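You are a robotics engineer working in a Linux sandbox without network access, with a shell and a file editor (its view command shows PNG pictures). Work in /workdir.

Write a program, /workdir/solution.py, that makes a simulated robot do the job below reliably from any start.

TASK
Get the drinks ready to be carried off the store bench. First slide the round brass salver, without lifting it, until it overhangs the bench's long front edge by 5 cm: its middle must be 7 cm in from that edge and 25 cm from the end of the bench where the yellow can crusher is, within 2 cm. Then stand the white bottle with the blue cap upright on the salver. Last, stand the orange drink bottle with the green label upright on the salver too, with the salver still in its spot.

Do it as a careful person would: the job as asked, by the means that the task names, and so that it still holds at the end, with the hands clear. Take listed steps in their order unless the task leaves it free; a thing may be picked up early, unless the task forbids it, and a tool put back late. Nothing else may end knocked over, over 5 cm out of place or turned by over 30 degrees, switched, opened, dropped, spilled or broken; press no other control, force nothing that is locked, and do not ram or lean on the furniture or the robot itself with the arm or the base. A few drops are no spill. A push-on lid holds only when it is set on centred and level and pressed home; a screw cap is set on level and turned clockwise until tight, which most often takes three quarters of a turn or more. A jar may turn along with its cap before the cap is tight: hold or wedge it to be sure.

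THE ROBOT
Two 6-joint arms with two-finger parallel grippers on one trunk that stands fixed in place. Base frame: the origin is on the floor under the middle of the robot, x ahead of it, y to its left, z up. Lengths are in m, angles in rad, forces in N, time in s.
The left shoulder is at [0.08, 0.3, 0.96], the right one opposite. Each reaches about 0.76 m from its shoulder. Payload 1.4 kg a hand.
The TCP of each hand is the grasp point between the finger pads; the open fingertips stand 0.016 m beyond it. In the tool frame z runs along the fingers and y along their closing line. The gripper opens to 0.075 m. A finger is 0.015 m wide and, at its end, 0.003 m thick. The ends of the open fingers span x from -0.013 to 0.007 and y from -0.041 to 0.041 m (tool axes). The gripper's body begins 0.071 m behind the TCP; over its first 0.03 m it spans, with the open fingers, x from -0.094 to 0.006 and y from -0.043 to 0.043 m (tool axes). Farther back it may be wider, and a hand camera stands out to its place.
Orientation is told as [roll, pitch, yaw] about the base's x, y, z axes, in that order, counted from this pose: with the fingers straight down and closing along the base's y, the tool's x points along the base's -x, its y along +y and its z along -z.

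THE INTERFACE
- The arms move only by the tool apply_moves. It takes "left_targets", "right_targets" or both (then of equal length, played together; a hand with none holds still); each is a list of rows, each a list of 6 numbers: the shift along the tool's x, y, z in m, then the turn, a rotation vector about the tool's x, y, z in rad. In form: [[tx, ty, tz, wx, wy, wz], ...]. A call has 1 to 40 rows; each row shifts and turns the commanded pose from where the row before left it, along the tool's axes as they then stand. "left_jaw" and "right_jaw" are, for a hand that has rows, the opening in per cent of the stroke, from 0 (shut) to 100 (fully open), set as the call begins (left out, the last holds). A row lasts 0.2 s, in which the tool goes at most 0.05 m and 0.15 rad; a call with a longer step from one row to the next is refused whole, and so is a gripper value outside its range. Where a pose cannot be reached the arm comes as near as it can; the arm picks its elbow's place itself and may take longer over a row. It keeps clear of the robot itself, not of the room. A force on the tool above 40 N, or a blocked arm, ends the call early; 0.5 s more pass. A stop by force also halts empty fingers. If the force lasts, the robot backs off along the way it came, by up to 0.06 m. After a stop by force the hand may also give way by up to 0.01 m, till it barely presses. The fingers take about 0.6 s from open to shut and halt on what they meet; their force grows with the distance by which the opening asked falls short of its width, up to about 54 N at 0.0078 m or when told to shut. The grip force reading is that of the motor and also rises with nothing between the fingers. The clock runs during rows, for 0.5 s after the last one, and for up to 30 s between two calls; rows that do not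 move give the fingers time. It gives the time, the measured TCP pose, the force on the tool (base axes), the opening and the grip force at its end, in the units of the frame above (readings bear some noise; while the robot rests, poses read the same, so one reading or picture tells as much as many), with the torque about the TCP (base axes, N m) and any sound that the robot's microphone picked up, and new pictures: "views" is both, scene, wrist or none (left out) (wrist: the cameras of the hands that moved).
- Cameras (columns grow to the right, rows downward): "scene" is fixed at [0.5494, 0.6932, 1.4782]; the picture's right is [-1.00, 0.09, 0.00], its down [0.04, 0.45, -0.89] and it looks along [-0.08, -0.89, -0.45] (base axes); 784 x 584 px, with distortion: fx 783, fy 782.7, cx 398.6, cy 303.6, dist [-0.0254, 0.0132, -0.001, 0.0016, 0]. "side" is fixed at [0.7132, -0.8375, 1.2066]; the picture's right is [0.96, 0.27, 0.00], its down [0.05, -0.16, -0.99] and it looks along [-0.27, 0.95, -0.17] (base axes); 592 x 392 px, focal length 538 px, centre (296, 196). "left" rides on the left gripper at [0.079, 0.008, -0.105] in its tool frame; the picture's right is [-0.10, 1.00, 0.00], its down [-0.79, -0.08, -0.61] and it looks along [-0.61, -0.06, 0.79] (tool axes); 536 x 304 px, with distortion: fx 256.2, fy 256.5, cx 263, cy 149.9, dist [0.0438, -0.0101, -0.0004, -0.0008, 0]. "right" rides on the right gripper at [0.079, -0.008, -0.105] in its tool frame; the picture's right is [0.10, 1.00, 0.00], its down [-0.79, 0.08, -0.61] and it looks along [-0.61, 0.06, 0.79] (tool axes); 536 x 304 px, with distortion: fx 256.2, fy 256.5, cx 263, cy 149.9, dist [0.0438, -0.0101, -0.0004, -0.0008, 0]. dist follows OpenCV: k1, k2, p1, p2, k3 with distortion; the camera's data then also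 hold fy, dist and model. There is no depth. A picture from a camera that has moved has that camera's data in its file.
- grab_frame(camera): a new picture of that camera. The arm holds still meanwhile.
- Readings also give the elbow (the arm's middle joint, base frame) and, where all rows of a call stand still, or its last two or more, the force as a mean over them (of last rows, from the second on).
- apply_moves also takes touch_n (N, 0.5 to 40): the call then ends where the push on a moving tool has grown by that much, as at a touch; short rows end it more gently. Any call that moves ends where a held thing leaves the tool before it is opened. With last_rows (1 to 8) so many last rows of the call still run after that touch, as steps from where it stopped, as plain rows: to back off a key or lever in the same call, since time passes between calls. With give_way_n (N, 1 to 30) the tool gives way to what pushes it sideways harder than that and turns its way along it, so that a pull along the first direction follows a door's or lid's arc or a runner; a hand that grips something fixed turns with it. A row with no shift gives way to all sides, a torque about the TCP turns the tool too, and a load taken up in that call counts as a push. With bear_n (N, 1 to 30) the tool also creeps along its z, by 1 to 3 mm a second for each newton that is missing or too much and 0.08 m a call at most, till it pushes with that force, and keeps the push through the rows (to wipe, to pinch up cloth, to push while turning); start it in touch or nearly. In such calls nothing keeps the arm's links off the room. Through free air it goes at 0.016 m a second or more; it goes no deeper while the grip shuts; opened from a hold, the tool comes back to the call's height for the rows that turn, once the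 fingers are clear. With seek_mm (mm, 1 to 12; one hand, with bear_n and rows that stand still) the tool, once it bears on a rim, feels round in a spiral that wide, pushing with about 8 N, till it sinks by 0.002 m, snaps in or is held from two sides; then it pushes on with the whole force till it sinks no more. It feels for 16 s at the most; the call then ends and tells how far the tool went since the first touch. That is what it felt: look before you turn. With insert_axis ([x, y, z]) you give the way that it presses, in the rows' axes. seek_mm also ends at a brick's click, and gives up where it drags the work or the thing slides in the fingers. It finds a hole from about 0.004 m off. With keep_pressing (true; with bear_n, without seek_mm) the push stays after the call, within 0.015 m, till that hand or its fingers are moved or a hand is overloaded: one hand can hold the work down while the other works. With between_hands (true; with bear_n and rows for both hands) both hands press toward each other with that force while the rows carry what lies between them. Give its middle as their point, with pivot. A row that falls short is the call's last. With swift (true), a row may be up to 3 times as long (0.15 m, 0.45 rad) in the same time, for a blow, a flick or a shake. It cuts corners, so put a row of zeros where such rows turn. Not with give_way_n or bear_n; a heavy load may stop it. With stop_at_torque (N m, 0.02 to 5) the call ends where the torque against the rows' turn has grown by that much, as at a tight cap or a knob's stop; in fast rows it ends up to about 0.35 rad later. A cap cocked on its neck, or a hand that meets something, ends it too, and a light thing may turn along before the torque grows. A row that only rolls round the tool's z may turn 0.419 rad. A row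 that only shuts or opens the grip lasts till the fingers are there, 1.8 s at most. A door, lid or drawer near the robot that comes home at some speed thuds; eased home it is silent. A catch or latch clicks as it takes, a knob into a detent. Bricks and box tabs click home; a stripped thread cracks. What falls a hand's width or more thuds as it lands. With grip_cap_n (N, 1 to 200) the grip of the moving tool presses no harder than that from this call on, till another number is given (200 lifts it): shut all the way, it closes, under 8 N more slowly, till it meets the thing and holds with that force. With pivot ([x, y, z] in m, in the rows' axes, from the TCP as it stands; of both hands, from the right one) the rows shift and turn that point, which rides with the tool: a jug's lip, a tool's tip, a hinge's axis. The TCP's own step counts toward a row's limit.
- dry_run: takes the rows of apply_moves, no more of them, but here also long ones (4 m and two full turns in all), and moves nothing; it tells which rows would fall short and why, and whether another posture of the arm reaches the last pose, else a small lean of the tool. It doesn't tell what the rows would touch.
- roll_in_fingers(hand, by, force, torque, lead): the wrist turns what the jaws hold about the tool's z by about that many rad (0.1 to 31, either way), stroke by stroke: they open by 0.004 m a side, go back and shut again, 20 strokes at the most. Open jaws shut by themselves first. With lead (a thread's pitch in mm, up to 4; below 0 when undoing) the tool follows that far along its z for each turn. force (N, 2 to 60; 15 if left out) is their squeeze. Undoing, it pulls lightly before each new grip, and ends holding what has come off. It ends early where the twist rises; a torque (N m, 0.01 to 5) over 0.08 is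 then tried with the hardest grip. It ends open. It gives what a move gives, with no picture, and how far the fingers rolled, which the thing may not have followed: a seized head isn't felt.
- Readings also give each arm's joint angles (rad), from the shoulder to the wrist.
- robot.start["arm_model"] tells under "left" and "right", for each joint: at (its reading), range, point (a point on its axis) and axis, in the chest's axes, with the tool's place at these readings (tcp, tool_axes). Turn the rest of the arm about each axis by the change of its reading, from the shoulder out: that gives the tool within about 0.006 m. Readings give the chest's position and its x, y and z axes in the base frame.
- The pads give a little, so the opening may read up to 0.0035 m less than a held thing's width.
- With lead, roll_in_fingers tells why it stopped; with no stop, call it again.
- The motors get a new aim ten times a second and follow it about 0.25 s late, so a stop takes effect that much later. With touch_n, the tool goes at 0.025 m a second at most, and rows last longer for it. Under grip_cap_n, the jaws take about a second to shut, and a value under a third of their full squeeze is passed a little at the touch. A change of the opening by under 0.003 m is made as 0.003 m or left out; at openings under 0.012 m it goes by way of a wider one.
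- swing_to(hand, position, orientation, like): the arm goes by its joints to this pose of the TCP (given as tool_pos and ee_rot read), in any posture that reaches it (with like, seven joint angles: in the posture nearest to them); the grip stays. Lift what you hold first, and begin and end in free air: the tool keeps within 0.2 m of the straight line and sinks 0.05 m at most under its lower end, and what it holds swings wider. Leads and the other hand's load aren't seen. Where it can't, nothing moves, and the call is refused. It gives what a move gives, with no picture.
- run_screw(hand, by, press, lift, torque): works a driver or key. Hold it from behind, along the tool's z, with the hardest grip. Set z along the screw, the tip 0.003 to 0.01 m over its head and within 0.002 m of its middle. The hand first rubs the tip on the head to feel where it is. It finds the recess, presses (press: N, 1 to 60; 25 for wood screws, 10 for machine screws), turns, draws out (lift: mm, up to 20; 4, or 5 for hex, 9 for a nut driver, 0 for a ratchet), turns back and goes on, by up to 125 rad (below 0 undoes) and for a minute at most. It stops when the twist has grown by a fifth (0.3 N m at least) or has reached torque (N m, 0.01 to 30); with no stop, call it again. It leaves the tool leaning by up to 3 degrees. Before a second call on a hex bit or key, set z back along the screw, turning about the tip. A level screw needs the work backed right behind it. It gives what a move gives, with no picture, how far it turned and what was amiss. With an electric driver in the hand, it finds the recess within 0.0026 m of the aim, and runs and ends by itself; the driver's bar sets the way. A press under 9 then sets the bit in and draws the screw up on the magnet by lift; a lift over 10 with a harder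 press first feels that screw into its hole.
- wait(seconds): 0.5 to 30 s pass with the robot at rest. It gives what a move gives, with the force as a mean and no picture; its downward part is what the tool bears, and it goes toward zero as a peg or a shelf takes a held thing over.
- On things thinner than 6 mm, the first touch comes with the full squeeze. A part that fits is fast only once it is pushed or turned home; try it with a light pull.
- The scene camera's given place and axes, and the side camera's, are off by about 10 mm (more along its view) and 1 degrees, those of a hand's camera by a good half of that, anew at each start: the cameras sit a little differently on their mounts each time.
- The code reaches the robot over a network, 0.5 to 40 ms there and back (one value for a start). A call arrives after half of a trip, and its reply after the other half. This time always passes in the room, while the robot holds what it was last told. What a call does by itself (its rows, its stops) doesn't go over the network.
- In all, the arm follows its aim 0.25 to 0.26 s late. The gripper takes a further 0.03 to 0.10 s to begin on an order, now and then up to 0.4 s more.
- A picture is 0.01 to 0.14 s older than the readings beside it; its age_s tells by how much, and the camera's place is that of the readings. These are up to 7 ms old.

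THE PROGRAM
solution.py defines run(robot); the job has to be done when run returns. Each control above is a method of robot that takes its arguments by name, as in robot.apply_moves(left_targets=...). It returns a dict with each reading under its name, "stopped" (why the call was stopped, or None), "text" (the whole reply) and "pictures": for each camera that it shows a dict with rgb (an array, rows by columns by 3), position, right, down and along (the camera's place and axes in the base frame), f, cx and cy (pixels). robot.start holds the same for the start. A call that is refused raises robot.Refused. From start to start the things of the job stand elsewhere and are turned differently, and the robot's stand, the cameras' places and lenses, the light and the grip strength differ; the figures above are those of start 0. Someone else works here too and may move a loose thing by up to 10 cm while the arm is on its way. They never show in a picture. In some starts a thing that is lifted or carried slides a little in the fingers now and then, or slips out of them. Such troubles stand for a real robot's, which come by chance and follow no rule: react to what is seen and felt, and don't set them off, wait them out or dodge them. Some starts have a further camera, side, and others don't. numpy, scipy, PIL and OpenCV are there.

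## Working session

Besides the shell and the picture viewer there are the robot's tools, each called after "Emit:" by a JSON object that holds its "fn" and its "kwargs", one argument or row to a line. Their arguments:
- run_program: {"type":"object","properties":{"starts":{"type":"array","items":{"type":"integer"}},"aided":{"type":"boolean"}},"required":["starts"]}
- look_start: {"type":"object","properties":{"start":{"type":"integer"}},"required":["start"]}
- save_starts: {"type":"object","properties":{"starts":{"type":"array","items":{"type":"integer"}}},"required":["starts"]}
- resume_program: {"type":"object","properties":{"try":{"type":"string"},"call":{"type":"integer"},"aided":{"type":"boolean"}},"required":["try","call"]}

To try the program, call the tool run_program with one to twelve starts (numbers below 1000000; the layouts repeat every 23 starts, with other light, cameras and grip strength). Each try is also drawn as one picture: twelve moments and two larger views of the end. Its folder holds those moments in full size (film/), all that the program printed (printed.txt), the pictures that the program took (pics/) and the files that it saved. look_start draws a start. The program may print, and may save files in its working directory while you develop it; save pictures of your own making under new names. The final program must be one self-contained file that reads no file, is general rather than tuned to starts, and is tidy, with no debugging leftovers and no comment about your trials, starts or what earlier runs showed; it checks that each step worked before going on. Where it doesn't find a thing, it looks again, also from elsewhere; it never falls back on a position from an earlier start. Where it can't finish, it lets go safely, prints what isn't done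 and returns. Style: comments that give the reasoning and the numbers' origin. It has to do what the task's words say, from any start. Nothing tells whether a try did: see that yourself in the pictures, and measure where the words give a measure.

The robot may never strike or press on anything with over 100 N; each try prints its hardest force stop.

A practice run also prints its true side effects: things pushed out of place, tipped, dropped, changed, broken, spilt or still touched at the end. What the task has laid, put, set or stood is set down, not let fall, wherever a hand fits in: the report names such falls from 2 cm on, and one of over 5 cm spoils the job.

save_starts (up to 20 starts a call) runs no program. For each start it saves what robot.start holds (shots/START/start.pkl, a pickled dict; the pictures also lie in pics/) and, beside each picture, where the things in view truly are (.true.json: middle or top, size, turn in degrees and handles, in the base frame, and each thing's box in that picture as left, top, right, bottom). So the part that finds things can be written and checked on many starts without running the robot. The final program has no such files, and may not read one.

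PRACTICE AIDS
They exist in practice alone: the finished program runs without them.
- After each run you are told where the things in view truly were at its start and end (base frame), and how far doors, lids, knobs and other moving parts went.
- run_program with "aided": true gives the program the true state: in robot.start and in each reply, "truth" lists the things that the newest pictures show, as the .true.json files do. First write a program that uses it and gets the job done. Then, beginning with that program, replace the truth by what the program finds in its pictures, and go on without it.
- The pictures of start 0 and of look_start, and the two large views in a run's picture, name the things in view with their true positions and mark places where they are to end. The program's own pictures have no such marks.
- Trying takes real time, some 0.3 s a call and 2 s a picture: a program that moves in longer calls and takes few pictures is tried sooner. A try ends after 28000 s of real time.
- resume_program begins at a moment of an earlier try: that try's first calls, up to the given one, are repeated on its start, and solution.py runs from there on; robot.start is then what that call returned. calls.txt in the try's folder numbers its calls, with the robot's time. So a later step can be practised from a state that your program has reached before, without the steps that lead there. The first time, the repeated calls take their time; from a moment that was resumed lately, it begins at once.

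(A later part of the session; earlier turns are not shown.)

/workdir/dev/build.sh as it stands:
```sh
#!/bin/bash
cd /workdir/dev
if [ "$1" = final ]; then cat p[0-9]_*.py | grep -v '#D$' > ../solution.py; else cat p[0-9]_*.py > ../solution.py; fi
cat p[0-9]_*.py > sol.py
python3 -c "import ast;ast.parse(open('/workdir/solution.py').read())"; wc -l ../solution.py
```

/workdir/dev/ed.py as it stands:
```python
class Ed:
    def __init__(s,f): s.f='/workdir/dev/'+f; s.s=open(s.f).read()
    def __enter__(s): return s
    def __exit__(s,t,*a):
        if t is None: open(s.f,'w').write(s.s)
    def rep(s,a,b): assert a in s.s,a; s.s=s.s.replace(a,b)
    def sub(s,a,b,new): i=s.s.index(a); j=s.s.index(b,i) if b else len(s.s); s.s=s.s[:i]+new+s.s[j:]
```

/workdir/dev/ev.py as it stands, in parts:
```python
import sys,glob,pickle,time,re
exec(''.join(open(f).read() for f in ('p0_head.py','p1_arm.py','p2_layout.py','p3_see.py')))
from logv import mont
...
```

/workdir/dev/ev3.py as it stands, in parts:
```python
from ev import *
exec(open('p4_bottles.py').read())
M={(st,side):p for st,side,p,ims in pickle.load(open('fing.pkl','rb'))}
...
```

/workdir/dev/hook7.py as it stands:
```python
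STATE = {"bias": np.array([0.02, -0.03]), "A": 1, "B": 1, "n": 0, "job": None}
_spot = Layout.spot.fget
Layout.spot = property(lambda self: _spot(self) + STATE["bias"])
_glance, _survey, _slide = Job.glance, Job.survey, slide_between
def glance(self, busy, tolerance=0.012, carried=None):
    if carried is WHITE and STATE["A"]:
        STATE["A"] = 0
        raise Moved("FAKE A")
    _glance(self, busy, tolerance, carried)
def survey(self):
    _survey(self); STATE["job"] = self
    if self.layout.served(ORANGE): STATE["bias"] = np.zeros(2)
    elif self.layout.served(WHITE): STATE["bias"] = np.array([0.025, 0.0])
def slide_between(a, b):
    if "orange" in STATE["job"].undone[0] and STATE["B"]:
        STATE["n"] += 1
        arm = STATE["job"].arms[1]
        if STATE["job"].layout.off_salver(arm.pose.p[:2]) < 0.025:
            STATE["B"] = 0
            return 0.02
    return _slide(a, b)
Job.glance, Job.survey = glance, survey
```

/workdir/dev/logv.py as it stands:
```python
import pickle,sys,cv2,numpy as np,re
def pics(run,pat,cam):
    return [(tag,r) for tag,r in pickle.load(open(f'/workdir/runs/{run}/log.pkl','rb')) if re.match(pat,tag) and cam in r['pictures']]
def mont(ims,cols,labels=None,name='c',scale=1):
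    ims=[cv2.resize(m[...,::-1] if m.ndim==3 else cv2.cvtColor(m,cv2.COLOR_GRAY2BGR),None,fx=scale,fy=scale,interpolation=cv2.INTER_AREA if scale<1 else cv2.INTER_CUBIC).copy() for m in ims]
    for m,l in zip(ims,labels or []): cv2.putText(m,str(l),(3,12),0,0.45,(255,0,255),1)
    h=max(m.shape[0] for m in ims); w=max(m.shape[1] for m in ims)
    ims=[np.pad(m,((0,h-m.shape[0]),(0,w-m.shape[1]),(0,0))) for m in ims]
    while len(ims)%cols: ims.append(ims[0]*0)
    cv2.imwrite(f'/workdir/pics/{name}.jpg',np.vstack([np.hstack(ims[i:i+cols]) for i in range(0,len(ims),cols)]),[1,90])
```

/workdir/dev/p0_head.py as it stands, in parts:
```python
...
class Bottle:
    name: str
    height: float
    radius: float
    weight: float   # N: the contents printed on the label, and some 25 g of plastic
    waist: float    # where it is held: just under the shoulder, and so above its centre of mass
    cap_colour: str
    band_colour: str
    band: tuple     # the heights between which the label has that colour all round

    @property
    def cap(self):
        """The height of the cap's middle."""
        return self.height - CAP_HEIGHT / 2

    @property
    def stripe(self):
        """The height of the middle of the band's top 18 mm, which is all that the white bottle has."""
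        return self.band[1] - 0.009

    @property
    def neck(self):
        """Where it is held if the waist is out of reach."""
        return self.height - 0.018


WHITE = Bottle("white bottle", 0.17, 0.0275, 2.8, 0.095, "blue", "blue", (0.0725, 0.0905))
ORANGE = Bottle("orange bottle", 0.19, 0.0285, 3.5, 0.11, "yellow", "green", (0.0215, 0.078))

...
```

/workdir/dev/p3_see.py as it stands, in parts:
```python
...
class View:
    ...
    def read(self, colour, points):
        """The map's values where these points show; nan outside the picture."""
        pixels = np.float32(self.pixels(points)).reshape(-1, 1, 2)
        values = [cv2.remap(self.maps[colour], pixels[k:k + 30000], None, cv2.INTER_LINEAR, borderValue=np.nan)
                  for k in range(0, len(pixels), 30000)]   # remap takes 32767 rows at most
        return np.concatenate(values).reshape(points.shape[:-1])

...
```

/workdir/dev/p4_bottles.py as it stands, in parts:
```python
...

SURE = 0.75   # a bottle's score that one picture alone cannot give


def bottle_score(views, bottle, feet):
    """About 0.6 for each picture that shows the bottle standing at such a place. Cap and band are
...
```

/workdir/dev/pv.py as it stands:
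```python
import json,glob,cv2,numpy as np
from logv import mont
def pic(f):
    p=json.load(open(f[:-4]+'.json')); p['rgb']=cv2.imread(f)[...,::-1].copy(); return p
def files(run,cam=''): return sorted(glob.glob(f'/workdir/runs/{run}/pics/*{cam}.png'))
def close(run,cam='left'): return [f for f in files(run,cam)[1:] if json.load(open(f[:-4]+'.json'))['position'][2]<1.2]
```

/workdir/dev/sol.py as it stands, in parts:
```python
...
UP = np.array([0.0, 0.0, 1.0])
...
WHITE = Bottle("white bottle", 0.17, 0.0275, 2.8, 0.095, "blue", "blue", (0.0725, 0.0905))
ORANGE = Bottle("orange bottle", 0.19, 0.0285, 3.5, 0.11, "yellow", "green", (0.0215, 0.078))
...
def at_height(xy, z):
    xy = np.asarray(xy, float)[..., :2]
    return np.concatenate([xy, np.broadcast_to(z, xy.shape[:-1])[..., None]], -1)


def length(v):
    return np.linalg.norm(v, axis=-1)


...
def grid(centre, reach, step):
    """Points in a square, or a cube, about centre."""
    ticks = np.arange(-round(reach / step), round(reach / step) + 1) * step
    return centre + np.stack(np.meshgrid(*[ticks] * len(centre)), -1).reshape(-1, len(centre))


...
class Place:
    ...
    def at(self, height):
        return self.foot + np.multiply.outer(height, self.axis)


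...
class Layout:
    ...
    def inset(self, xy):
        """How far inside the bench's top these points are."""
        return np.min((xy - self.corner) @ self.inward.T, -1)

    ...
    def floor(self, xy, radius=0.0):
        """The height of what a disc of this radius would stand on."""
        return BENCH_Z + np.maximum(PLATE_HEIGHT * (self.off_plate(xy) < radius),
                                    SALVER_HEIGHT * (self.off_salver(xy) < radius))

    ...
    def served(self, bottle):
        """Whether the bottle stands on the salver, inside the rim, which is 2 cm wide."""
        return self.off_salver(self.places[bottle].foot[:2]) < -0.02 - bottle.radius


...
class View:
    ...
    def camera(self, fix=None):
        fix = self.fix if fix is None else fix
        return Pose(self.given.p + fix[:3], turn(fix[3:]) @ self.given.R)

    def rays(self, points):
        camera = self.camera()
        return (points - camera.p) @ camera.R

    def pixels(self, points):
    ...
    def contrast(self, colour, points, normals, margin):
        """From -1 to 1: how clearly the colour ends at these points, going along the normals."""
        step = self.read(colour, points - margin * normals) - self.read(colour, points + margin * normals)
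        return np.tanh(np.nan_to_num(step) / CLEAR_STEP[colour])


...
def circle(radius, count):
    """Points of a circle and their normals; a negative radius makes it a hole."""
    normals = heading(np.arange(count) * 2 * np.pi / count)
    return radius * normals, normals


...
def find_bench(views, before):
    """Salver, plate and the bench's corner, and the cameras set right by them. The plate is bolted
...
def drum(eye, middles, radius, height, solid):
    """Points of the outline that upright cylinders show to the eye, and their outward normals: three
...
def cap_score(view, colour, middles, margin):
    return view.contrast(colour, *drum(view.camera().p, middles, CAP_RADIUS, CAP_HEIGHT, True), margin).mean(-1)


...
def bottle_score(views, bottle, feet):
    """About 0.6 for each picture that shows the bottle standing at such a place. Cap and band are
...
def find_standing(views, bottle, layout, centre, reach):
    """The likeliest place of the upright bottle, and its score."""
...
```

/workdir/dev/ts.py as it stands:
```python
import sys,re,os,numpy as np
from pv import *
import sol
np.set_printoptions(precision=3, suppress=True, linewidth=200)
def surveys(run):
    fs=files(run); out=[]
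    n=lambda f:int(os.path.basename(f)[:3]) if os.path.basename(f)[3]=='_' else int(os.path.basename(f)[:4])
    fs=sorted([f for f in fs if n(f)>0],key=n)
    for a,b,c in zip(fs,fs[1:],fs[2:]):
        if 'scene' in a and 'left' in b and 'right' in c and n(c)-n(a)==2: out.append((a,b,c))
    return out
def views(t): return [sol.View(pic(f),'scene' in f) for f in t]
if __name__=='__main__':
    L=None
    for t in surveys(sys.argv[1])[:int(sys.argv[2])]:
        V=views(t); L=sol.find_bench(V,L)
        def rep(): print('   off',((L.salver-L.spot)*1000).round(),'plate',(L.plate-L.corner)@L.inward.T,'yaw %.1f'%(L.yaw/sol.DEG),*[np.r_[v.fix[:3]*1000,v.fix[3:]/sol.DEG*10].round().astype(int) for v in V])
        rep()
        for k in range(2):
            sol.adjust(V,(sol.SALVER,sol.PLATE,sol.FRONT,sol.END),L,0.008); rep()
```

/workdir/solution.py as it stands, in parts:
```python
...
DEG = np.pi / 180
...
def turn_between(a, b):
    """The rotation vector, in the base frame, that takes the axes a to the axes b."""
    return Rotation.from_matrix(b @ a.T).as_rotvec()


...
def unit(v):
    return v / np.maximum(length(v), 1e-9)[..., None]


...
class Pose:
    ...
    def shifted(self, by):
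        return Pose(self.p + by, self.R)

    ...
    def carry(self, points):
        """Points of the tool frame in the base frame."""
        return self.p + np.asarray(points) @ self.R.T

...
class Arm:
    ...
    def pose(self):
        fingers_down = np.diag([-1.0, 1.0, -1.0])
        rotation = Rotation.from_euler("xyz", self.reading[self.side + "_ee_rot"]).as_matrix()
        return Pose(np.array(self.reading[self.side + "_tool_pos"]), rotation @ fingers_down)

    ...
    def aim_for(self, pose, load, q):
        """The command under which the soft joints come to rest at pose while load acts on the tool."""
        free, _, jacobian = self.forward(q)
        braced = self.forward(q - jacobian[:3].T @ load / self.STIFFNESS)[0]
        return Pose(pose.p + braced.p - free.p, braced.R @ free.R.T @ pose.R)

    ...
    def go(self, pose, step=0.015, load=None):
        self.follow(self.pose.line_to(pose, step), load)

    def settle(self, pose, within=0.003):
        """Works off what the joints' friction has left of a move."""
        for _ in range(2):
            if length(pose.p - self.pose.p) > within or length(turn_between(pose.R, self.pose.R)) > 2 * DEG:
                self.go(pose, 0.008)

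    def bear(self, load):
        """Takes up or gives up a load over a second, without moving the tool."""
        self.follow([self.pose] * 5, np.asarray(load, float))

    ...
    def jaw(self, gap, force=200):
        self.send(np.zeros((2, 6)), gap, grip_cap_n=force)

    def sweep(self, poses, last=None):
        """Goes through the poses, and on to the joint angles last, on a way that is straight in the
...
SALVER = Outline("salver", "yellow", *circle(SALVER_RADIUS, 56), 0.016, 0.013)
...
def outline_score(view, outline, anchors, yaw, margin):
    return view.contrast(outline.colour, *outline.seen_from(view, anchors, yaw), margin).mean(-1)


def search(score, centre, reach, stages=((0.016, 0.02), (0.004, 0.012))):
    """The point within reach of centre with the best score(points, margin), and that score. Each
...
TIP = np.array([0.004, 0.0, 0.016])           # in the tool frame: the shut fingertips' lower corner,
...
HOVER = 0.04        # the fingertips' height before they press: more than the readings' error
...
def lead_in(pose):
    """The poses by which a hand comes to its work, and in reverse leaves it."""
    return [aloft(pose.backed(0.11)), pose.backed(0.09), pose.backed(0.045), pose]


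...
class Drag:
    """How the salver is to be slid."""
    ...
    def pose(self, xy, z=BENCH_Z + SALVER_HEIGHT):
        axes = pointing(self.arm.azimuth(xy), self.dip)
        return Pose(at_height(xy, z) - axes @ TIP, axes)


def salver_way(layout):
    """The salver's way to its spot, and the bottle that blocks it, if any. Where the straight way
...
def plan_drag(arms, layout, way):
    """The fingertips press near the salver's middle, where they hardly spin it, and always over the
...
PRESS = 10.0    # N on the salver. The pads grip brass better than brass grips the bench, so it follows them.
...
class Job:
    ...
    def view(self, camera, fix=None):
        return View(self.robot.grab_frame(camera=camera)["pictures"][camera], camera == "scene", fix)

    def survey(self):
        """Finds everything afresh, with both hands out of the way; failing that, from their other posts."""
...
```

```bash
cd /workdir/dev && grep -B3 -A6 "white bottle.* 0.56" ../runs/015_start23/log.txt | cut -c1-150; grep -B3 -A3 "white bottle.* 0.75" ../runs/013_start14/log.txt| cut -c1-150; cat > tb.py <<'E'
from ts import *
from sol import *
import glob,pickle
from multiprocessing import Pool
sol.print=lambda *a:None
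def parts(V,b,feet,m=0.008):
    lo,hi=b.band
    return np.array([[cap_score(v,b.cap_colour,feet+b.cap*UP,m) for v in V],[v.contrast(b.band_colour,*drum(v.camera().p,feet+(lo+hi)/2*UP,b.radius,hi-lo,False),m).mean(-1) for v in V]])
def job(r):
    L=None; out=[]
    for t in surveys(r)[:10]:
        V=views(t)
        try: L=find_bench(V,L)
        except Trouble: continue
        for b in WHITE,ORANGE:
            spots=grid(L.corner+np.array([0.25,0.3])@L.inward,0.3,0.006); spots=spots[L.inset(spots)>-0.03]
            F=at_height(spots,L.floor(spots)); s=bottle_score(V,b,F); far=length(spots-spots[s.argmax()])>0.05
            out.append((round(float(s.max()),2),round(float(s[far].max()),2),b.name[0],r,t[0][-13:-10],parts(V,b,F[s.argmax()]).round(2).ravel()))
    return out
if __name__=='__main__':
    with Pool(2) as p: O=sum(p.map(job,sys.argv[1:]),[])
    for o in sorted(O,key=lambda o:o[0])[:16]: print(*o)
    print(sorted((o[1],o[2]) for o in O if o[2]=='w')[-3:],sorted((o[1],o[2]) for o in O if o[2]=='o')[-3:])
E
python3 tb.py 015_start23 013_start14 019_start45 019_start49 013_start0 018_start48
```

```text
  down [ 6. -6. 18.]
  shares [0.4 0.5 0.7 0.8 0.9 0.8 0.1 0.4 0.4 0.5 1.  0.9] yaw -0.3
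SURVEY salver [ 0.43  -0.208] off [ -33. -154.] corner [0.394 0.196] plate [0.363 0.3  ]
   white bottle [ 0.442 -0.056  0.9  ] 0.56
  survey: the white bottle is not seen standing on the bench
  shares [0.6 0.4 0.8 0.8 0.8 1.  0.5 0.4 0.6 0.9 1.  0.6] yaw 0.1
SURVEY salver [ 0.416 -0.195] off [ -37. -148.] corner [0.382 0.203] plate [0.356 0.298]
   white bottle [ 0.432 -0.046  0.9  ] 1.5
   orange bottle [0.727 0.05  0.9  ] 2.38
STEP sliding the salver to its spot 209
  drag end [3. 6. 2.] [4.5, -1.0, 7.5]
  shares [0.5 0.6 0.7 0.8 0.6 0.9 0.5 0.6 0.4 0.7 1.  0.8] yaw 0.4
SURVEY salver [0.421 0.052] off [5. 4.] corner [0.345 0.298] plate [0.36 0.3 ]
   white bottle [0.395 0.244 0.9  ] 0.75
  survey: the white bottle is not seen standing on the bench
  shares [0.8 0.7 0.8 0.8 0.8 0.9 0.7 0.7 0.8 0.8 1.  0.6] yaw -0.1
SURVEY salver [0.425 0.056] off [5. 6.] corner [0.35  0.301] plate [0.359 0.299]
0.57 0.08 w 015_start23 174 [0.99 0.94 0.65 0.   0.12 0.01]
0.72 0.01 w 013_start14 031 [0.   0.69 0.97 0.   0.02 0.3 ]
0.75 0.01 w 013_start14 007 [0.   0.97 0.95 0.   0.01 0.28]
0.93 0.07 w 019_start45 236 [0.99 0.39 0.87 0.15 0.19 0.04]
0.96 0.08 w 019_start45 265 [0.99 0.5  0.92 0.14 0.19 0.05]
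0.97 0.38 o 019_start45 219 [ 0.32  0.6  -0.01  0.35  0.54  0.15]
0.97 0.46 o 019_start45 236 [0.58 0.57 0.01 0.17 0.5  0.14]
0.98 0.52 o 019_start45 265 [0.57 0.53 0.01 0.16 0.53 0.18]
0.98 0.03 w 019_start49 196 [ 0.97 -0.21  0.92  0.24  0.04  0.29]
1.01 0.06 w 019_start45 252 [0.99 0.7  0.76 0.18 0.23 0.02]
1.01 0.1 w 013_start0 187 [0.71 0.96 0.96 0.   0.29 0.1 ]
1.02 0.47 o 019_start45 252 [ 0.63  0.58 -0.    0.15  0.55  0.16]
1.04 0.01 w 013_start0 117 [0.52 0.97 0.93 0.01 0.2  0.23]
1.05 0.02 w 013_start0 096 [0.46 0.97 0.93 0.04 0.19 0.23]
1.07 0.03 w 015_start23 007 [0.98 0.95 0.91 0.   0.11 0.29]
1.11 0.06 w 015_start23 138 [0.99 0.97 0.97 0.   0.13 0.3 ]
[(0.1, 'w'), (0.1, 'w'), (0.4, 'w')] [(0.46, 'o'), (0.47, 'o'), (0.52, 'o')]
```

```bash
cd /workdir/dev && cat > tb2.py <<'E'
from tb import *
import cv2
ims=[];lab=[]
for a in sys.argv[1:]:
    r,n=a.split('/'); T=surveys(r); L0=find_bench(views(T[0]),None); t=[t for t in T if n+'_' in t[0][-13:]][0]
    V=views(t); L=find_bench(V,L0); b=WHITE
    p,s=find_standing(V,b,L,L.corner+np.array([0.25,0.3])@L.inward,0.3)
    print(a,s,[parts(V,b,p.foot,m)[1].round(2) for m in (0.004,0.006,0.008)])
    for f,v in zip(t,V):
        c=v.pixels(p.at(0.1)); h=int(0.11*v.focal[0]/v.rays(p.at(0.1))[2]); S=130/h
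        M=np.array([[S,0,130-S*c[0]],[0,S,130-S*c[1]]]); im=cv2.warpAffine(pic(f)['rgb'],M,(260,260),flags=cv2.INTER_CUBIC)
        lo,hi=b.band; P,N=drum(v.camera().p,p.at((lo+hi)/2),b.radius,hi-lo,False)
        for u in v.pixels(P): cv2.circle(im,tuple((M@[*u,1]).round().astype(int).tolist()),1,(255,0,0),-1)
        ims.append(im)
mont(ims,6)
E
python3 tb2.py 015_start23/007 015_start23/174 013_start14/007 019_start45/236
```

```text
015_start23/007 1.0683402 [array([0.  , 0.08, 0.28], dtype=float32), array([0.  , 0.09, 0.33], dtype=float32), array([0. , 0.1, 0.3], dtype=float32)]
015_start23/174 0.5667683 [array([ 0.  ,  0.11, -0.  ], dtype=float32), array([0.  , 0.12, 0.01], dtype=float32), array([0.  , 0.1 , 0.03], dtype=float32)]
013_start14/007 0.75817627 [array([0.02, 0.01, 0.25], dtype=float32), array([0.01, 0.05, 0.31], dtype=float32), array([0.  , 0.05, 0.29], dtype=float32)]
019_start45/236 0.9489494 [array([ 0.11,  0.17, -0.03], dtype=float32), array([ 0.16,  0.26, -0.02], dtype=float32), array([0.2 , 0.26, 0.01], dtype=float32)]
```

View /workdir/pics/c.jpg

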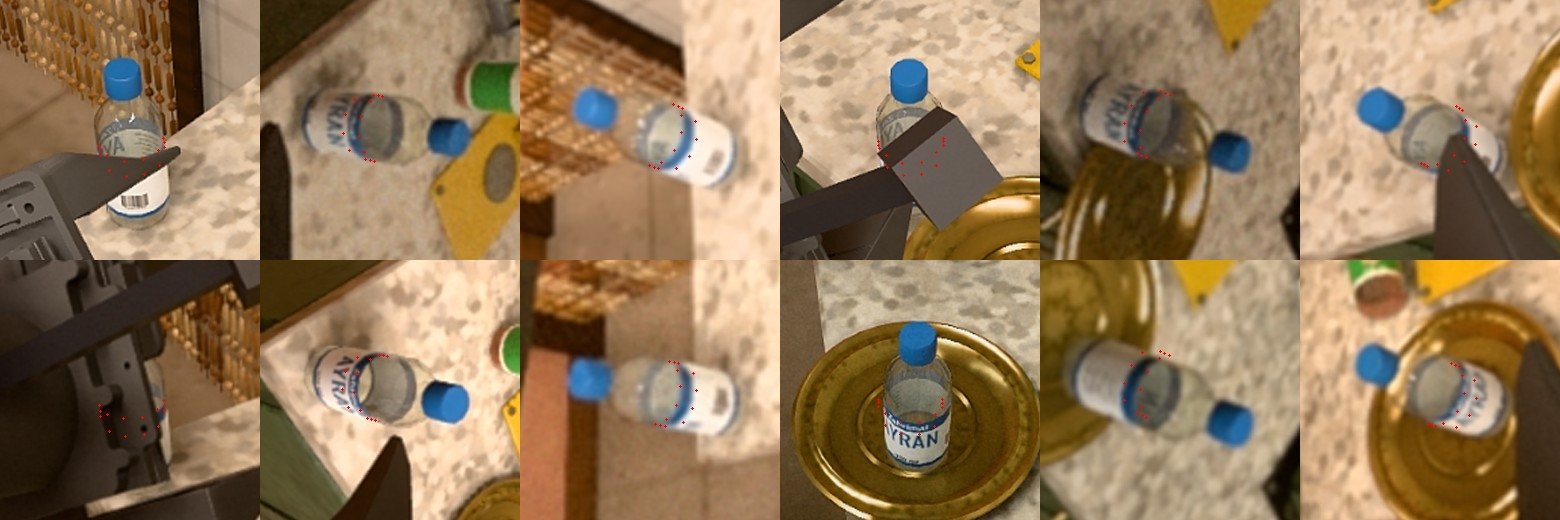

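```bash
cd /workdir/dev && python3 - <<'E'
from ed import Ed
with Ed('p0_head.py') as e:
    e.rep('''    band: tuple     # the heights between which the label has that colour all round
''','''    band: tuple     # the heights between which the label has that colour all round
    sure: float     # the score from which it counts as found: a narrow band gives less, but blue is rarer
''')
    e.rep('(0.0725, 0.0905))','(0.0725, 0.0905), 0.5)'); e.rep('(0.0215, 0.078))','(0.0215, 0.078), 0.75)')
with Ed('p3_see.py') as e: e.rep('> SURE','> bottle.sure')
with Ed('p4_bottles.py') as e:
    e.rep('''SURE = 0.75   # a bottle's score that one picture alone cannot give


''',''); e.rep('< SURE','< bottle.sure')
s=open('hook7.py').read()
s=s.replace('''    if self.layout.served(ORANGE): STATE["bias"] = np.zeros(2)
    elif self.layout.served(WHITE): STATE["bias"] = np.array([0.025, 0.0])''','''    if self.layout.served(ORANGE): STATE["bias"] = np.zeros(2)''').replace('[0.02, -0.03]','[0.01, -0.025]')
open('p7_hook.py','w').write(s)
E
./build.sh
```

```text
1290 ../solution.py
```

Emit:
{"fn": "run_program", "kwargs": {
  "starts": [45,46,48,50,55]
}}

```text
start 45: the program ran to its end; ended at 420 s after 340 calls; force stops 0; side effects: none; picture: runs/021_start45/film.png
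truly, at the start (base frame, m): brass salver middle [0.458, -0.084, 0.909], turned 1.0 degrees; ayran bottle middle [0.514, 0.219, 0.985], turned 21.0 degrees; guava drink bottle middle [0.67, 0.121, 0.995], turned -51.0 degrees
truly, at the end (base frame, m): brass salver middle [0.422, 0.046, 0.909], turned 19.0 degrees; store bench top [0.62, -0.75, 0.9], turned 90.0 degrees; ayran bottle middle [0.443, 0.004, 1.003], turned 7.0 degrees; guava drink bottle middle [0.425, 0.099, 1.013], turned -89.0 degrees
truly, parts that move: can crusher lever turns from 0 (shut) to 88 (open) degrees: -0 at the start, -0 to -0 on the way, -0 at the end
white, FAKE A.
orange, the orange bottle has slid in the fingers.

start 46: the program ran to its end; ended at 393 s after 324 calls; force stops 0; side effects: none; picture: runs/021_start46/film.png
truly, at the start (base frame, m): brass salver middle [0.514, -0.256, 0.909], turned 177.0 degrees; ayran bottle middle [0.515, 0.15, 0.985], turned -146.0 degrees; guava drink bottle middle [0.741, 0.045, 0.995], turned 37.0 degrees
truly, at the end (base frame, m): brass salver middle [0.466, -0.054, 0.909], turned -177.0 degrees; store bench top [0.67, -0.85, 0.9], turned 90.0 degrees; ayran bottle middle [0.468, -0.099, 1.003], turned 177.0 degrees; guava drink bottle middle [0.47, -0.003, 1.013], turned 10.0 degrees
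truly, parts that move: can crusher lever turns from 0 (shut) to 88 (open) degrees: -0 at the start, -0 to -0 on the way, -0 at the end
white, FAKE A.
orange,  row 4 (left hand): the held thing left the tool.
orange, the orange bottle has slid in the fingers.

start 48: the program ran to its end; ended at 344 s after 282 calls; force stops 0; side effects: none; picture: runs/021_start48/film.png
truly, at the start (base frame, m): brass salver middle [0.503, 0.053, 0.909], turned 174.0 degrees; ayran bottle middle [0.471, 0.28, 0.985], turned 125.0 degrees; guava drink bottle middle [0.775, 0.263, 0.995], turned 73.0 degrees; store bench door 2 middle [0.433, -0.44, 0.483], turned to 0.0 degrees (shut 0.0, open 88.0)
truly, at the end (base frame, m): brass salver middle [0.469, 0.104, 0.909], turned 175.0 degrees; store bench top [0.67, -0.7, 0.9], turned 90.0 degrees; ayran bottle middle [0.478, 0.061, 1.003], turned 95.0 degrees; guava drink bottle middle [0.463, 0.158, 1.013], turned 8.0 degrees
truly, parts that move: store bench door 2 turns from 0 (shut) to 88 (open) degrees: 0 at the start, 0 to 0 on the way, 0 at the end; can crusher lever turns from 0 (shut) to 88 (open) degrees: -0 at the start, -0 to -0 on the way, -0 at the end
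white, FAKE A.
orange, the orange bottle has slid in the fingers.

start 50: the program ran to its end; ended at 378 s after 305 calls; force stops 0; side effects: none; picture: runs/021_start50/film.png
truly, at the start (base frame, m): brass salver middle [0.558, -0.136, 0.909], turned 11.0 degrees; ayran bottle middle [0.53, 0.216, 0.985], turned 6.0 degrees; guava drink bottle middle [0.736, 0.077, 0.995], turned -9.0 degrees
truly, at the end (base frame, m): brass salver middle [0.516, 0.002, 0.909], turned 18.0 degrees; store bench top [0.72, -0.8, 0.9], turned 90.0 degrees; ayran bottle middle [0.523, -0.046, 1.003], turned -25.0 degrees; guava drink bottle middle [0.514, 0.066, 1.013], turned 0.0 degrees
truly, parts that move: can crusher lever turns from 0 (shut) to 88 (open) degrees: -0 at the start, -0 to -0 on the way, -0 at the end
white, FAKE A.
white,  row 4 (left hand): the held thing left the tool.
orange, the orange bottle has slid in the fingers.

start 55: the program ran to its end; ended at 431 s after 333 calls; force stops 0; side effects: none; picture: runs/021_start55/film.png
truly, at the start (base frame, m): brass salver middle [0.524, -0.181, 0.909], turned 10.0 degrees; ayran bottle middle [0.585, 0.205, 0.985], turned -102.0 degrees; guava drink bottle middle [0.675, 0.144, 0.995], turned 155.0 degrees
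truly, at the end (base frame, m): brass salver middle [0.479, -0.026, 0.909], turned -5.0 degrees; store bench top [0.67, -0.8, 0.9], turned 90.0 degrees; ayran bottle middle [0.481, -0.073, 1.003], turned -138.0 degrees; guava drink bottle middle [0.579, 0.095, 0.995], turned 141.0 degrees
truly, parts that move: can crusher lever turns from 0 (shut) to 88 (open) degrees: -0 at the start, -0 to -0 on the way, -0 at the end
While sliding the salver to its spot, the salver is not where it should be.
While sliding the salver to its spot, the salver is not where it should be.
While sliding the salver to its spot, the salver is not where it should be.
While sliding the salver to its spot, the salver is not where it should be.
While sliding the salver to its spot, the salver is not where it should be.
white, FAKE A.
white,  row 4 (left hand): the held thing left the tool.
white,  row 3 (left hand): the held thing left the tool.
orange, the orange bottle has slid in the fingers.
Not done: standing the orange.
```

```bash
cd /workdir/dev && mv p7_hook.py hook7.py && ./build.sh && python3 sumr.py 021; grep -h -E "slip:|sank" ../runs/021_start4[56]/log.txt
```

```text
1269 ../solution.py
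45 (36,-106) R65d (6,4) L70d (4,0) L24W.. g52 Z-2 z5 Z3 z2 z6 <slip: gap 0.052 here 18 safe 0 of 19> s26 s24 s1 !! (4,1) L24W.. g53 Z3 z5 Z2 z2 z8 s1 (6,2) RESURVEY (7,2) L24O.. g57 Z-6 z-0 z1 Z-3 z3 <slip: gap 0.0571 here 10 safe 2 of 19> s32 s24 s2 !! (7,3) L24O.. g57 Z-5 z-3 Z4 z3 z-3 s3 (7,3) L24O... g56 Z-2 z9 z1 s2 (16,-22) L70d (20,5) L65d (10,-2) L24O.. g58 Z5 z1 Z0 z4 z-2 s2 (10,-4)
46 (41,-177) R65d (-3,-0) L24W.. g54 Z-0 z11 Z0 z0 z3 <slip: gap 0.0534 here 20 safe 0 of 21> s25 s16 s1 !! (-3,-0) L24W.. g53 Z-2 z10 Z3 z-0 z3 s1 (-3,-0) L-8On.. g25 Z-8 z-12 <slip: gap 0.0 here 3 safe 3 of 21> !! (-3,-0) L13O.. g58 Z-5 z-14 Z-3 z2 z-0 Z-4 z4 <slip: gap 0.0581 here 11 safe 6 of 19> s47 s22 s1 !! (-3,0) L24O.. g59 Z-7 z5 z-1 s4 (-3,-1) L24O... g57 Z-3 z0 z0 s5 (7,-25) L60d (3,-2) L24O.. g58 Z-3 z10 z5 s2 (3,-3)
48 (31,-24) L60d (-3,3) L24W.. g53 Z-1 z1 Z0 z6 z3 <slip: gap 0.0533 here 18 safe 0 of 19> s21 s22 s1 !! (-3,3) L24W.. g53 Z-2 z0 Z1 z5 z4 s1 (-3,3) L13O.. g57 Z-6 z-14 z0 Z3 z6 Z-2 z1 <slip: gap 0.0566 here 16 safe 13 of 24> s34 s24 s1 !! (-4,4) L30O.. g58 Z-7 z4 z4 s2 (-3,3) L24O... g58 Z-1 z8 z6 s2 (7,-22) L65d (7,4) L24O.. g58 Z-3 z5 z-2 s2 (7,3)
50 (37,-108) R60d (5,0) L24W.. g53 Z-0 z8 Z2 z-1 z2 <slip: gap 0.0534 here 20 safe 0 of 21> s22 s12 s1 !! (5,0) L24W.. g53 Z-3 <slip: gap 0.0248 here 4 safe 4 of 21> s1 !! (5,-0) L24W.. g53 Z-2 z9 z8 s1 (6,0) L13O.. g58 Z4 z-13 z-2 Z3 z0 <slip: gap 0.0581 here 9 safe 8 of 18> s40 s21 s1 !! (5,0) L24O.. g58 Z-6 z3 z-1 s3 (6,-0) L24O.. g59 Z-8 z9 z-0 s7 (15,-25) L60d (4,2) L24O.. g58 Z1 z11 z-3 s2 (4,1)
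55 (51,-155) R65d !! (94,-218) R60d !! (89,-190) R60d !! (87,-188) R60d !! (84,-186) R60d !! (79,-180) R60d (-2,-18) R65d (7,-1) L24W.. g54 Z-2 z4 z-1 Z-4 z0 z13 <slip: gap 0.0533 here 20 safe 0 of 21> s29 s23 s1 !! (6,-1) L24W.. g53 Z-2 <slip: gap 0.027 here 4 safe 4 of 21> s0 !! (7,-2) L24W.. g53 <slip: gap 0.0267 here 0 safe 0 of 19> s0 !! (7,-1) L24W.. g53 Z-1 z4 Z3 z4 z6 s1 (7,-1) L24O.. g58 Z-10 z-0 z0 Z5 z-1 <slip: gap 0.0583 here 9 safe 7 of 17> s36 s21 s1 !! (7,-1)
  slip: gap 0.052 here 18 safe 0 of 19
  sank 26 0.052 give 8.5 z 1.033 tilt 4.5
  sank 24 0.052 give 8.5 z 1.009 tilt 4.0
  sank 1 0.052 give 8.5 z 1.008 tilt 0.3
  sank 1 0.0527 give 8.8 z 1.024 tilt 0.8
  slip: gap 0.0571 here 10 safe 2 of 19
  sank 32 0.0571 give 10.4 z 1.045 tilt 4.6
  sank 24 0.0571 give 10.4 z 1.021 tilt 3.4
  sank 2 0.0571 give 10.4 z 1.019 tilt 0.3
  sank 3 0.0571 give 8.1 z 1.040 tilt 0.2
  sank 2 0.0561 give 8.8 z 1.028 tilt 0.2
  sank 2 0.0575 give 7.5 z 1.039 tilt 0.2
  slip: gap 0.0534 here 20 safe 0 of 21
  sank 25 0.0534 give 8.7 z 1.003 tilt 3.8
  sank 16 0.0534 give 8.7 z 0.987 tilt 2.8
  sank 1 0.0534 give 8.7 z 0.985 tilt 0.5
  sank 1 0.0523 give 10.3 z 1.008 tilt 0.3
  slip: gap 0.0 here 3 safe 3 of 21
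  slip: gap 0.0581 here 11 safe 6 of 19
  sank 47 0.0581 give 12.0 z 1.024 tilt 6.3
  sank 22 0.0577 give 12.0 z 1.003 tilt 2.6
  sank 1 0.0573 give 12.0 z 1.002 tilt 0.2
  sank 4 0.0589 give 8.8 z 1.019 tilt 0.5
  sank 5 0.0569 give 8.7 z 1.005 tilt 0.4
  sank 2 0.0577 give 8.6 z 1.019 tilt 0.4
```

```bash
cd /workdir/dev && awk '/STEP standing/{exit} {print}' ../runs/021_start55/log.txt | grep -v -E "shares|bottle \[|While" | cut -c1-120; python3 - <<'E'
from pv import *
import os
fs=files('021_start55','scene')
print([os.path.basename(f)[:3] for f in fs[:32]])
sel=fs[3:15]
mont([pic(f)['rgb'] for f in sel],4,[os.path.basename(f) for f in sel],scale=.5)
E
```

```text
SURVEY salver [ 0.529 -0.183] off [  51. -155.] corner [0.399 0.247] plate [0.359 0.3  ]
STEP sliding the salver to its spot 15
  plan cost 0.9 right dip 65 h 0 [0. 0.] [ 0.529 -0.183  0.496 -0.08   0.479 -0.028]
  glance 28 1.18/0.70;
SURVEY salver [ 0.572 -0.249] off [  94. -218.] corner [0.397 0.243] plate [0.357 0.3  ]
STEP sliding the salver to its spot 34
  plan cost 1.0 right dip 60 h 0 [0. 0.] [ 0.572 -0.249  0.525 -0.14   0.478 -0.032]
  glance 5 1.74/1.69; 1 1.15/1.15; 1 1.30/1.30;
  glance 8 1.59/1.54; 2 1.29/1.29; 1 1.32/1.32;
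  touch [ 2. -2. -4.]
  glance 37 1.52/0.36;
SURVEY salver [ 0.567 -0.222] off [  89. -190.] corner [0.398 0.244] plate [0.357 0.299]
STEP sliding the salver to its spot 62
  plan cost 1.0 right dip 60 h 0 [0. 0.] [ 0.567 -0.222  0.523 -0.126  0.478 -0.031]
  glance 4 1.63/1.58; 1 1.10/1.10; 2 1.28/1.28;
  glance 4 1.50/1.45; 2 1.28/1.28; 2 1.30/1.30;
  touch [ 1.  0. -3.]
  glance 57 1.58/0.21;
SURVEY salver [ 0.565 -0.219] off [  87. -188.] corner [0.398 0.243] plate [0.356 0.299]
STEP sliding the salver to its spot 90
  plan cost 1.0 right dip 60 h 0 [0. 0.] [ 0.565 -0.219  0.521 -0.126  0.478 -0.032]
  glance 4 1.64/1.57; 0 1.13/1.13; 2 1.28/1.28;
  glance 3 1.51/1.45; 2 1.28/1.28; 2 1.30/1.30;
  touch [ 2. -0. -4.]
  glance 52 1.58/0.20;
SURVEY salver [ 0.563 -0.217] off [  84. -186.] corner [0.398 0.244] plate [0.357 0.299]
STEP sliding the salver to its spot 118
  plan cost 1.0 right dip 60 h 0 [0. 0.] [ 0.563 -0.217  0.52  -0.124  0.478 -0.031]
  glance 4 1.64/1.57; 0 1.13/1.13; 2 1.29/1.29;
  glance 3 1.49/1.43; 2 1.28/1.28; 2 1.30/1.30;
  touch [-1.  2. -4.]
  glance 46 1.52/0.27;
SURVEY salver [ 0.556 -0.209] off [  79. -180.] corner [0.398 0.246] plate [0.358 0.3  ]
STEP sliding the salver to its spot 146
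  plan cost 1.0 right dip 60 h 0 [0. 0.] [ 0.556 -0.209  0.517 -0.119  0.478 -0.029]
  glance 5 1.60/1.55; 1 1.27/1.27; 0 1.32/1.32;
  glance 8 1.48/1.41; 0 1.32/1.32; 0 1.33/1.33;
  touch [ 4. -1. -3.]
  glance 32 1.49/0.31; 0 1.32/1.32; 0 1.33/1.33;
  glance 8 1.34/1.15; 0 1.31/1.31; 0 1.33/1.33;
  glance 16 1.45/0.88; 0 1.30/1.30; 0 1.33/1.33;
  glance 20 1.64/0.97; 0 1.31/1.31; 0 1.34/1.34;
  drag end [0. 0. 1.] [-0.7, -5.1, 9.6]
SURVEY salver [ 0.477 -0.046] off [ -2. -18.] corner [0.401 0.248] plate [0.359 0.301]
STEP sliding the salver to its spot 185
  plan cost 1.0 right dip 65 h 0 [0. 0.] [ 0.477 -0.046  0.479 -0.027  0.479 -0.027]
  glance 0 1.72/1.72; 1 1.32/1.32; 0 1.35/1.35;
  glance 4 1.64/1.64; 1 1.31/1.31; 0 1.35/1.35;
  touch [ 0.  1. -2.]
  glance 8 1.60/1.35; 2 1.32/1.32; 0 1.35/1.35;
  drag end [ 4. -1.  0.] [-5.1, -7.5, 11.5]
SURVEY salver [ 0.486 -0.028] off [ 7. -1.] corner [0.402 0.249] plate [0.36  0.302]
['000', '007', '013', '019', '025', '029', '033', '041', '047', '051', '055', '063', '069', '073', '077', '085', '091', '095', '099', '107', '113', '117', '121', '125', '129', '133', '141', '146', '150', '154', '164', '168']
```

View /workdir/pics/c.jpg

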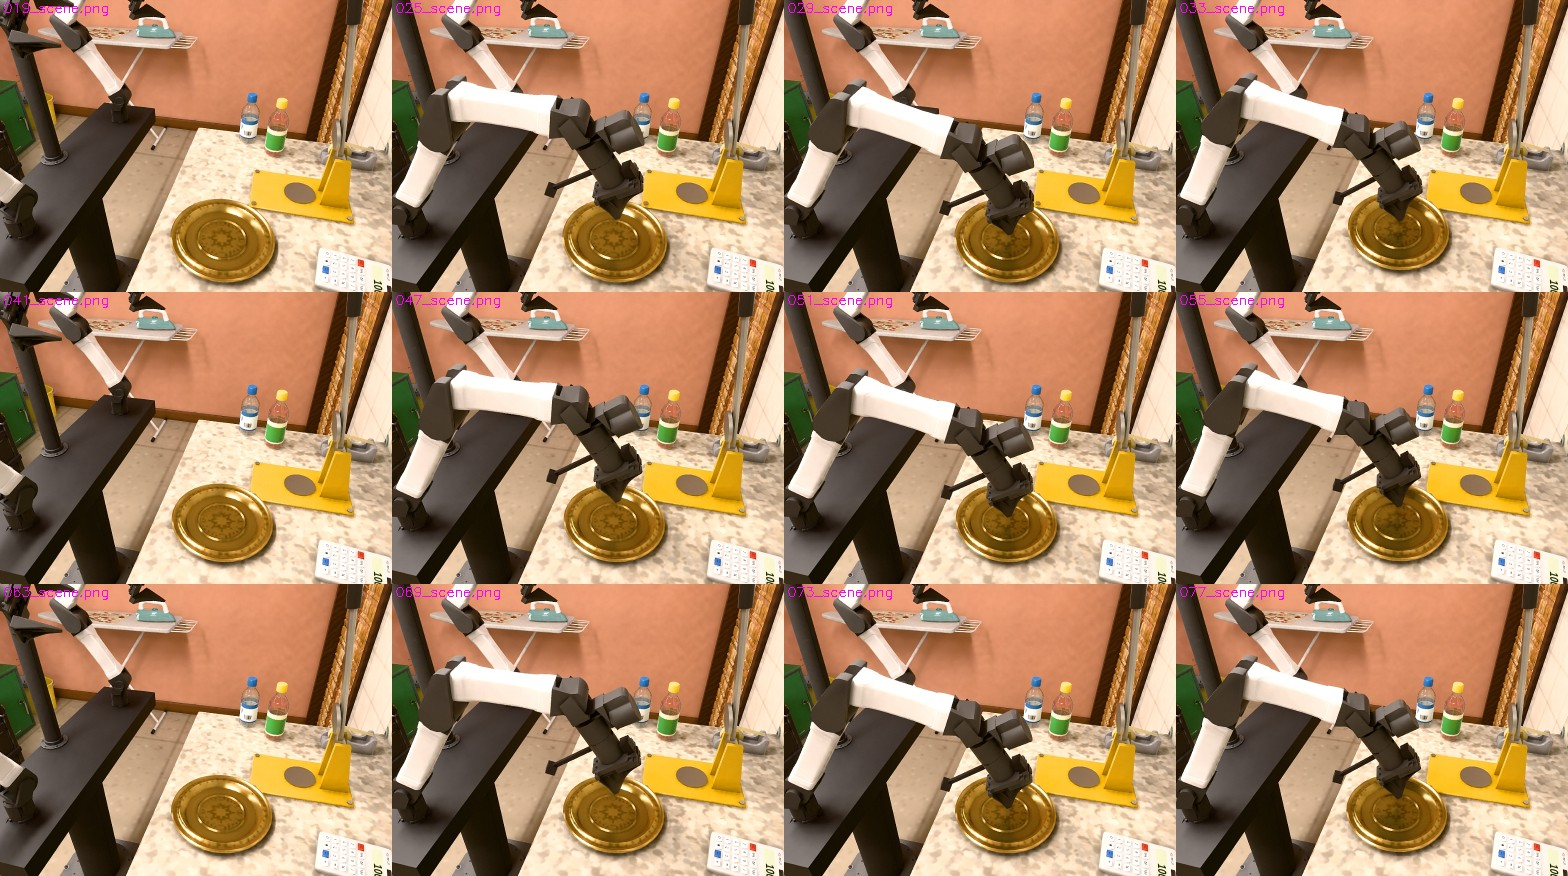

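```bash
cd /workdir/dev && sed -n 32,50p ../runs/021_start55/calls.txt | tr '\n' ';'; cat > exp_drag.py <<'E'
def run(robot):
    np.set_printoptions(precision=3, suppress=True, linewidth=200)
    job=Job(robot); job.survey(); L=job.layout; L.corner=L.corner+[0.01,-0.025]
    way,_=salver_way(L); plan=plan_drag(job.arms,L,way); arm=plan.arm; s0=L.salver.copy()
    def rep(n):
        V=[job.view(c,f) for c,f in job.fixes.items() if c!=arm.side]
        m,_=search(lambda m,g:sum(outline_score(v,SALVER,m,L.yaw,g) for v in V),s0,0.3,((0.016,.02),(.004,.012),(.001,.004)))
        z=arm.pose.R[:,2]; print(n,'tip',((arm.pose.carry(TIP)-at_height(s0,.918))*1000).round(),'salver',((m-s0)*1000).round(),'dip %.1f roll %.1f'%(np.arcsin(-z[2])/DEG,np.arcsin(arm.pose.R[2,1])/DEG),arm.gap,arm.reading[arm.side+'_force'])
    touch=plan.pose(plan.way[0]); arm.jaw(0.0); arm.sweep(lead_in(touch.shifted(HOVER*UP))); rep('hover')
    arm.go(touch.shifted(-0.008*UP),0.006); rep('down'); arm.bear(PRESS*UP); rep('press'); tip=arm.pose.carry(TIP)
    print('give',[(arm.pose.p-arm.aim_for(arm.pose,e,arm.q).p)*1000 for e in np.eye(3)])
    for a,b in zip(plan.way,plan.way[1:]):
        along=unit(b-a); arm.bear(PRESS*np.r_[-0.45*along,1]); rep('lean')
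        arm.go(plan.pose(tip[:2]+b-plan.way[0]+0.006*along,tip[2]),0.008); rep('leg %s'%((b-s0)*1000).round())
    arm.bear(np.zeros(3)); rep('off')
E
cat p[0-9]_*.py exp_drag.py > ../solution.py
```

```text
32 55.3 s apply_moves;33 60.2 s apply_moves;34 61.7 s apply_moves;35 61.7 s grab_frame;36 61.8 s grab_frame;37 61.8 s grab_frame;38 65.2 s apply_moves;39 70.8 s apply_moves;40 70.8 s grab_frame;41 70.9 s grab_frame;42 73.5 s apply_moves;43 75.0 s apply_moves;44 75.0 s grab_frame;45 75.1 s grab_frame;46 76.8 s apply_moves;47 78.7 s apply_moves;48 78.7 s grab_frame;49 78.8 s grab_frame;50 80.3 s apply_moves;
```

Emit:
{"fn": "resume_program", "kwargs": {
  "try": "021_start55",
  "call": 34
}}

```text
start 55: the program ran to its end; ended at 93 s after 40 calls; force stops 0; side effects: dull tray is still touched; picture: runs/022_start55/film.png
truly, at the start (base frame, m): brass salver middle [0.524, -0.181, 0.909], turned 10.0 degrees; ayran bottle middle [0.585, 0.205, 0.985], turned -102.0 degrees; guava drink bottle middle [0.675, 0.144, 0.995], turned 155.0 degrees
truly, at the end (base frame, m): brass salver middle [0.471, -0.053, 0.909], turned -6.0 degrees; ayran bottle middle [0.585, 0.205, 0.985], turned -102.0 degrees; guava drink bottle middle [0.675, 0.144, 0.995], turned 155.0 degrees; can crusher lever middle [0.782, -0.05, 1.248], turned to -0.0 degrees (shut 0.0, open 88.0)
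truly, parts that move: can crusher lever turns from 0 (shut) to 88 (open) degrees: -0 at the start, -0 to -0 on the way, -0 at the end
  shares [0.7 0.8 0.8 0.8 0.9 0.9 1.  0.8 0.8 0.7 0.9 0.6] yaw -0.0
SURVEY salver [ 0.566 -0.222] off [  99. -215.] corner [0.398 0.242] plate [0.356 0.299]
   white bottle [0.59  0.193 0.9  ] 1.8
   orange bottle [0.68  0.137 0.9  ] 1.76
  plan cost 1.0 right dip 60 h 0 [0. 0.] [ 0.566 -0.222  0.522 -0.127  0.478 -0.033]
hover tip [-0.  0. 47.] salver [-1. -4.] dip 59.2 roll -0.3 0.0 [1.2, 0.5, 3.1]
down tip [ 2. -0. -2.] salver [ 0. -5.] dip 59.4 roll 0.1 0.0 [0.0, -0.2, 4.3]
press tip [ 0.  0. -4.] salver [ 0. -5.] dip 59.8 roll 0.2 0.0 [-1.1, -0.3, 13.0]
give [array([ 5.194, -0.081,  2.703]), array([-0.054,  5.679,  0.415]), array([2.788, 0.436, 4.921])]
lean tip [-0.  4. -4.] salver [ 0. -4.] dip 59.7 roll 0.5 0.0 [-3.4, -2.3, 11.5]
leg [-22.  47.] tip [-15.  36.  -3.] salver [-14.   6.] dip 59.3 roll -2.9 0.0 [2.6, -4.7, 11.1]
lean tip [-15.  36.  -3.] salver [-14.   6.] dip 59.4 roll -2.9 0.0 [3.6, -4.5, 12.7]
leg [-44.  95.] tip [-46. 110.  -3.] salver [-51.  74.] dip 59.1 roll 1.3 0.0 [6.6, -3.8, 12.1]
lean tip [-46. 110.  -3.] salver [-51.  74.] dip 59.1 roll 1.3 0.0 [5.0, -2.7, 11.4]
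leg [-66. 142.] tip [-68. 156.  -2.] salver [-70. 121.] dip 58.7 roll 1.6 0.0 [-0.2, -3.6, 10.0]
lean tip [-68. 156.  -2.] salver [-70. 121.] dip 58.7 roll 1.6 0.0 [0.5, -4.0, 9.6]
leg [-89. 190.] tip [-92. 197.  -2.] salver [-86. 158.] dip 59.7 roll 0.7 0.0 [1.9, -3.8, 10.3]
off tip [-90. 195.  -0.] salver [-86. 158.] dip 59.6 roll 0.4 0.0 [-3.6, -2.6, 0.7]
```

```bash
cd /workdir/dev && cat > exp_drag.py <<'E'
def run(robot):
    np.set_printoptions(precision=3, suppress=True, linewidth=200)
    import builtins; globals()['print']=lambda *a:None; P=builtins.print
    job=Job(robot); job.survey(); L=job.layout; arm=job.arms[0]; s0=L.salver.copy()
    def sal():
        V=[job.view(c,f) for c,f in job.fixes.items() if c=='scene']
        return search(lambda m,g:sum(outline_score(v,SALVER,m,L.yaw,g) for v in V),s0,0.2,((0.016,.02),(.004,.012),(.001,.004)))[0]
    arm.jaw(0.0); first=True
    for press,dip in [(10,60),(10,60),(16,60),(16,60),(22,60),(22,60),(6,60),(6,60),(10,66),(10,66),(10,55),(10,55),(16,55),(16,55),(10,60),(10,60)]:
        s=sal(); along=unit(s0+[-0.01,0.022]-s); plan=Drag(arm,dip*DEG,np.array([s,s+0.055*along])); touch=plan.pose(s)
        if first: arm.sweep(lead_in(touch.shifted(HOVER*UP))); first=False
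        else: arm.go(touch.shifted(HOVER*UP))
        arm.go(touch.shifted(-0.008*UP),0.006); arm.bear(press*UP); tip=arm.pose.carry(TIP)
        arm.bear(press*np.r_[-0.45*along,1]); end=plan.pose(tip[:2]+0.055*along,tip[2]); arm.go(end,0.008)
        t1=(arm.pose.carry(TIP)-tip); s1=sal()-s; f=arm.reading['right_force']; tw=turn_between(end.R,arm.pose.R)/DEG
        arm.settle(end); t2=(arm.pose.carry(TIP)-tip); s2=sal()-s
        P(press,dip,along.round(1),'z %.0f'%(1000*(tip[2]-.918)),'tip %.0f sal %.0f'%(1000*t1[:2]@along,1000*s1@along),'twist',tw.round(1),f,'settled tip %.0f sal %.0f dz %.0f'%(1000*t2[:2]@along,1000*s2@along,1000*t2[2]))
        arm.bear(np.zeros(3)); arm.go(arm.pose.shifted(HOVER*UP))
E
cat p[0-9]_*.py exp_drag.py > ../solution.py
```

```text
(no output)
```

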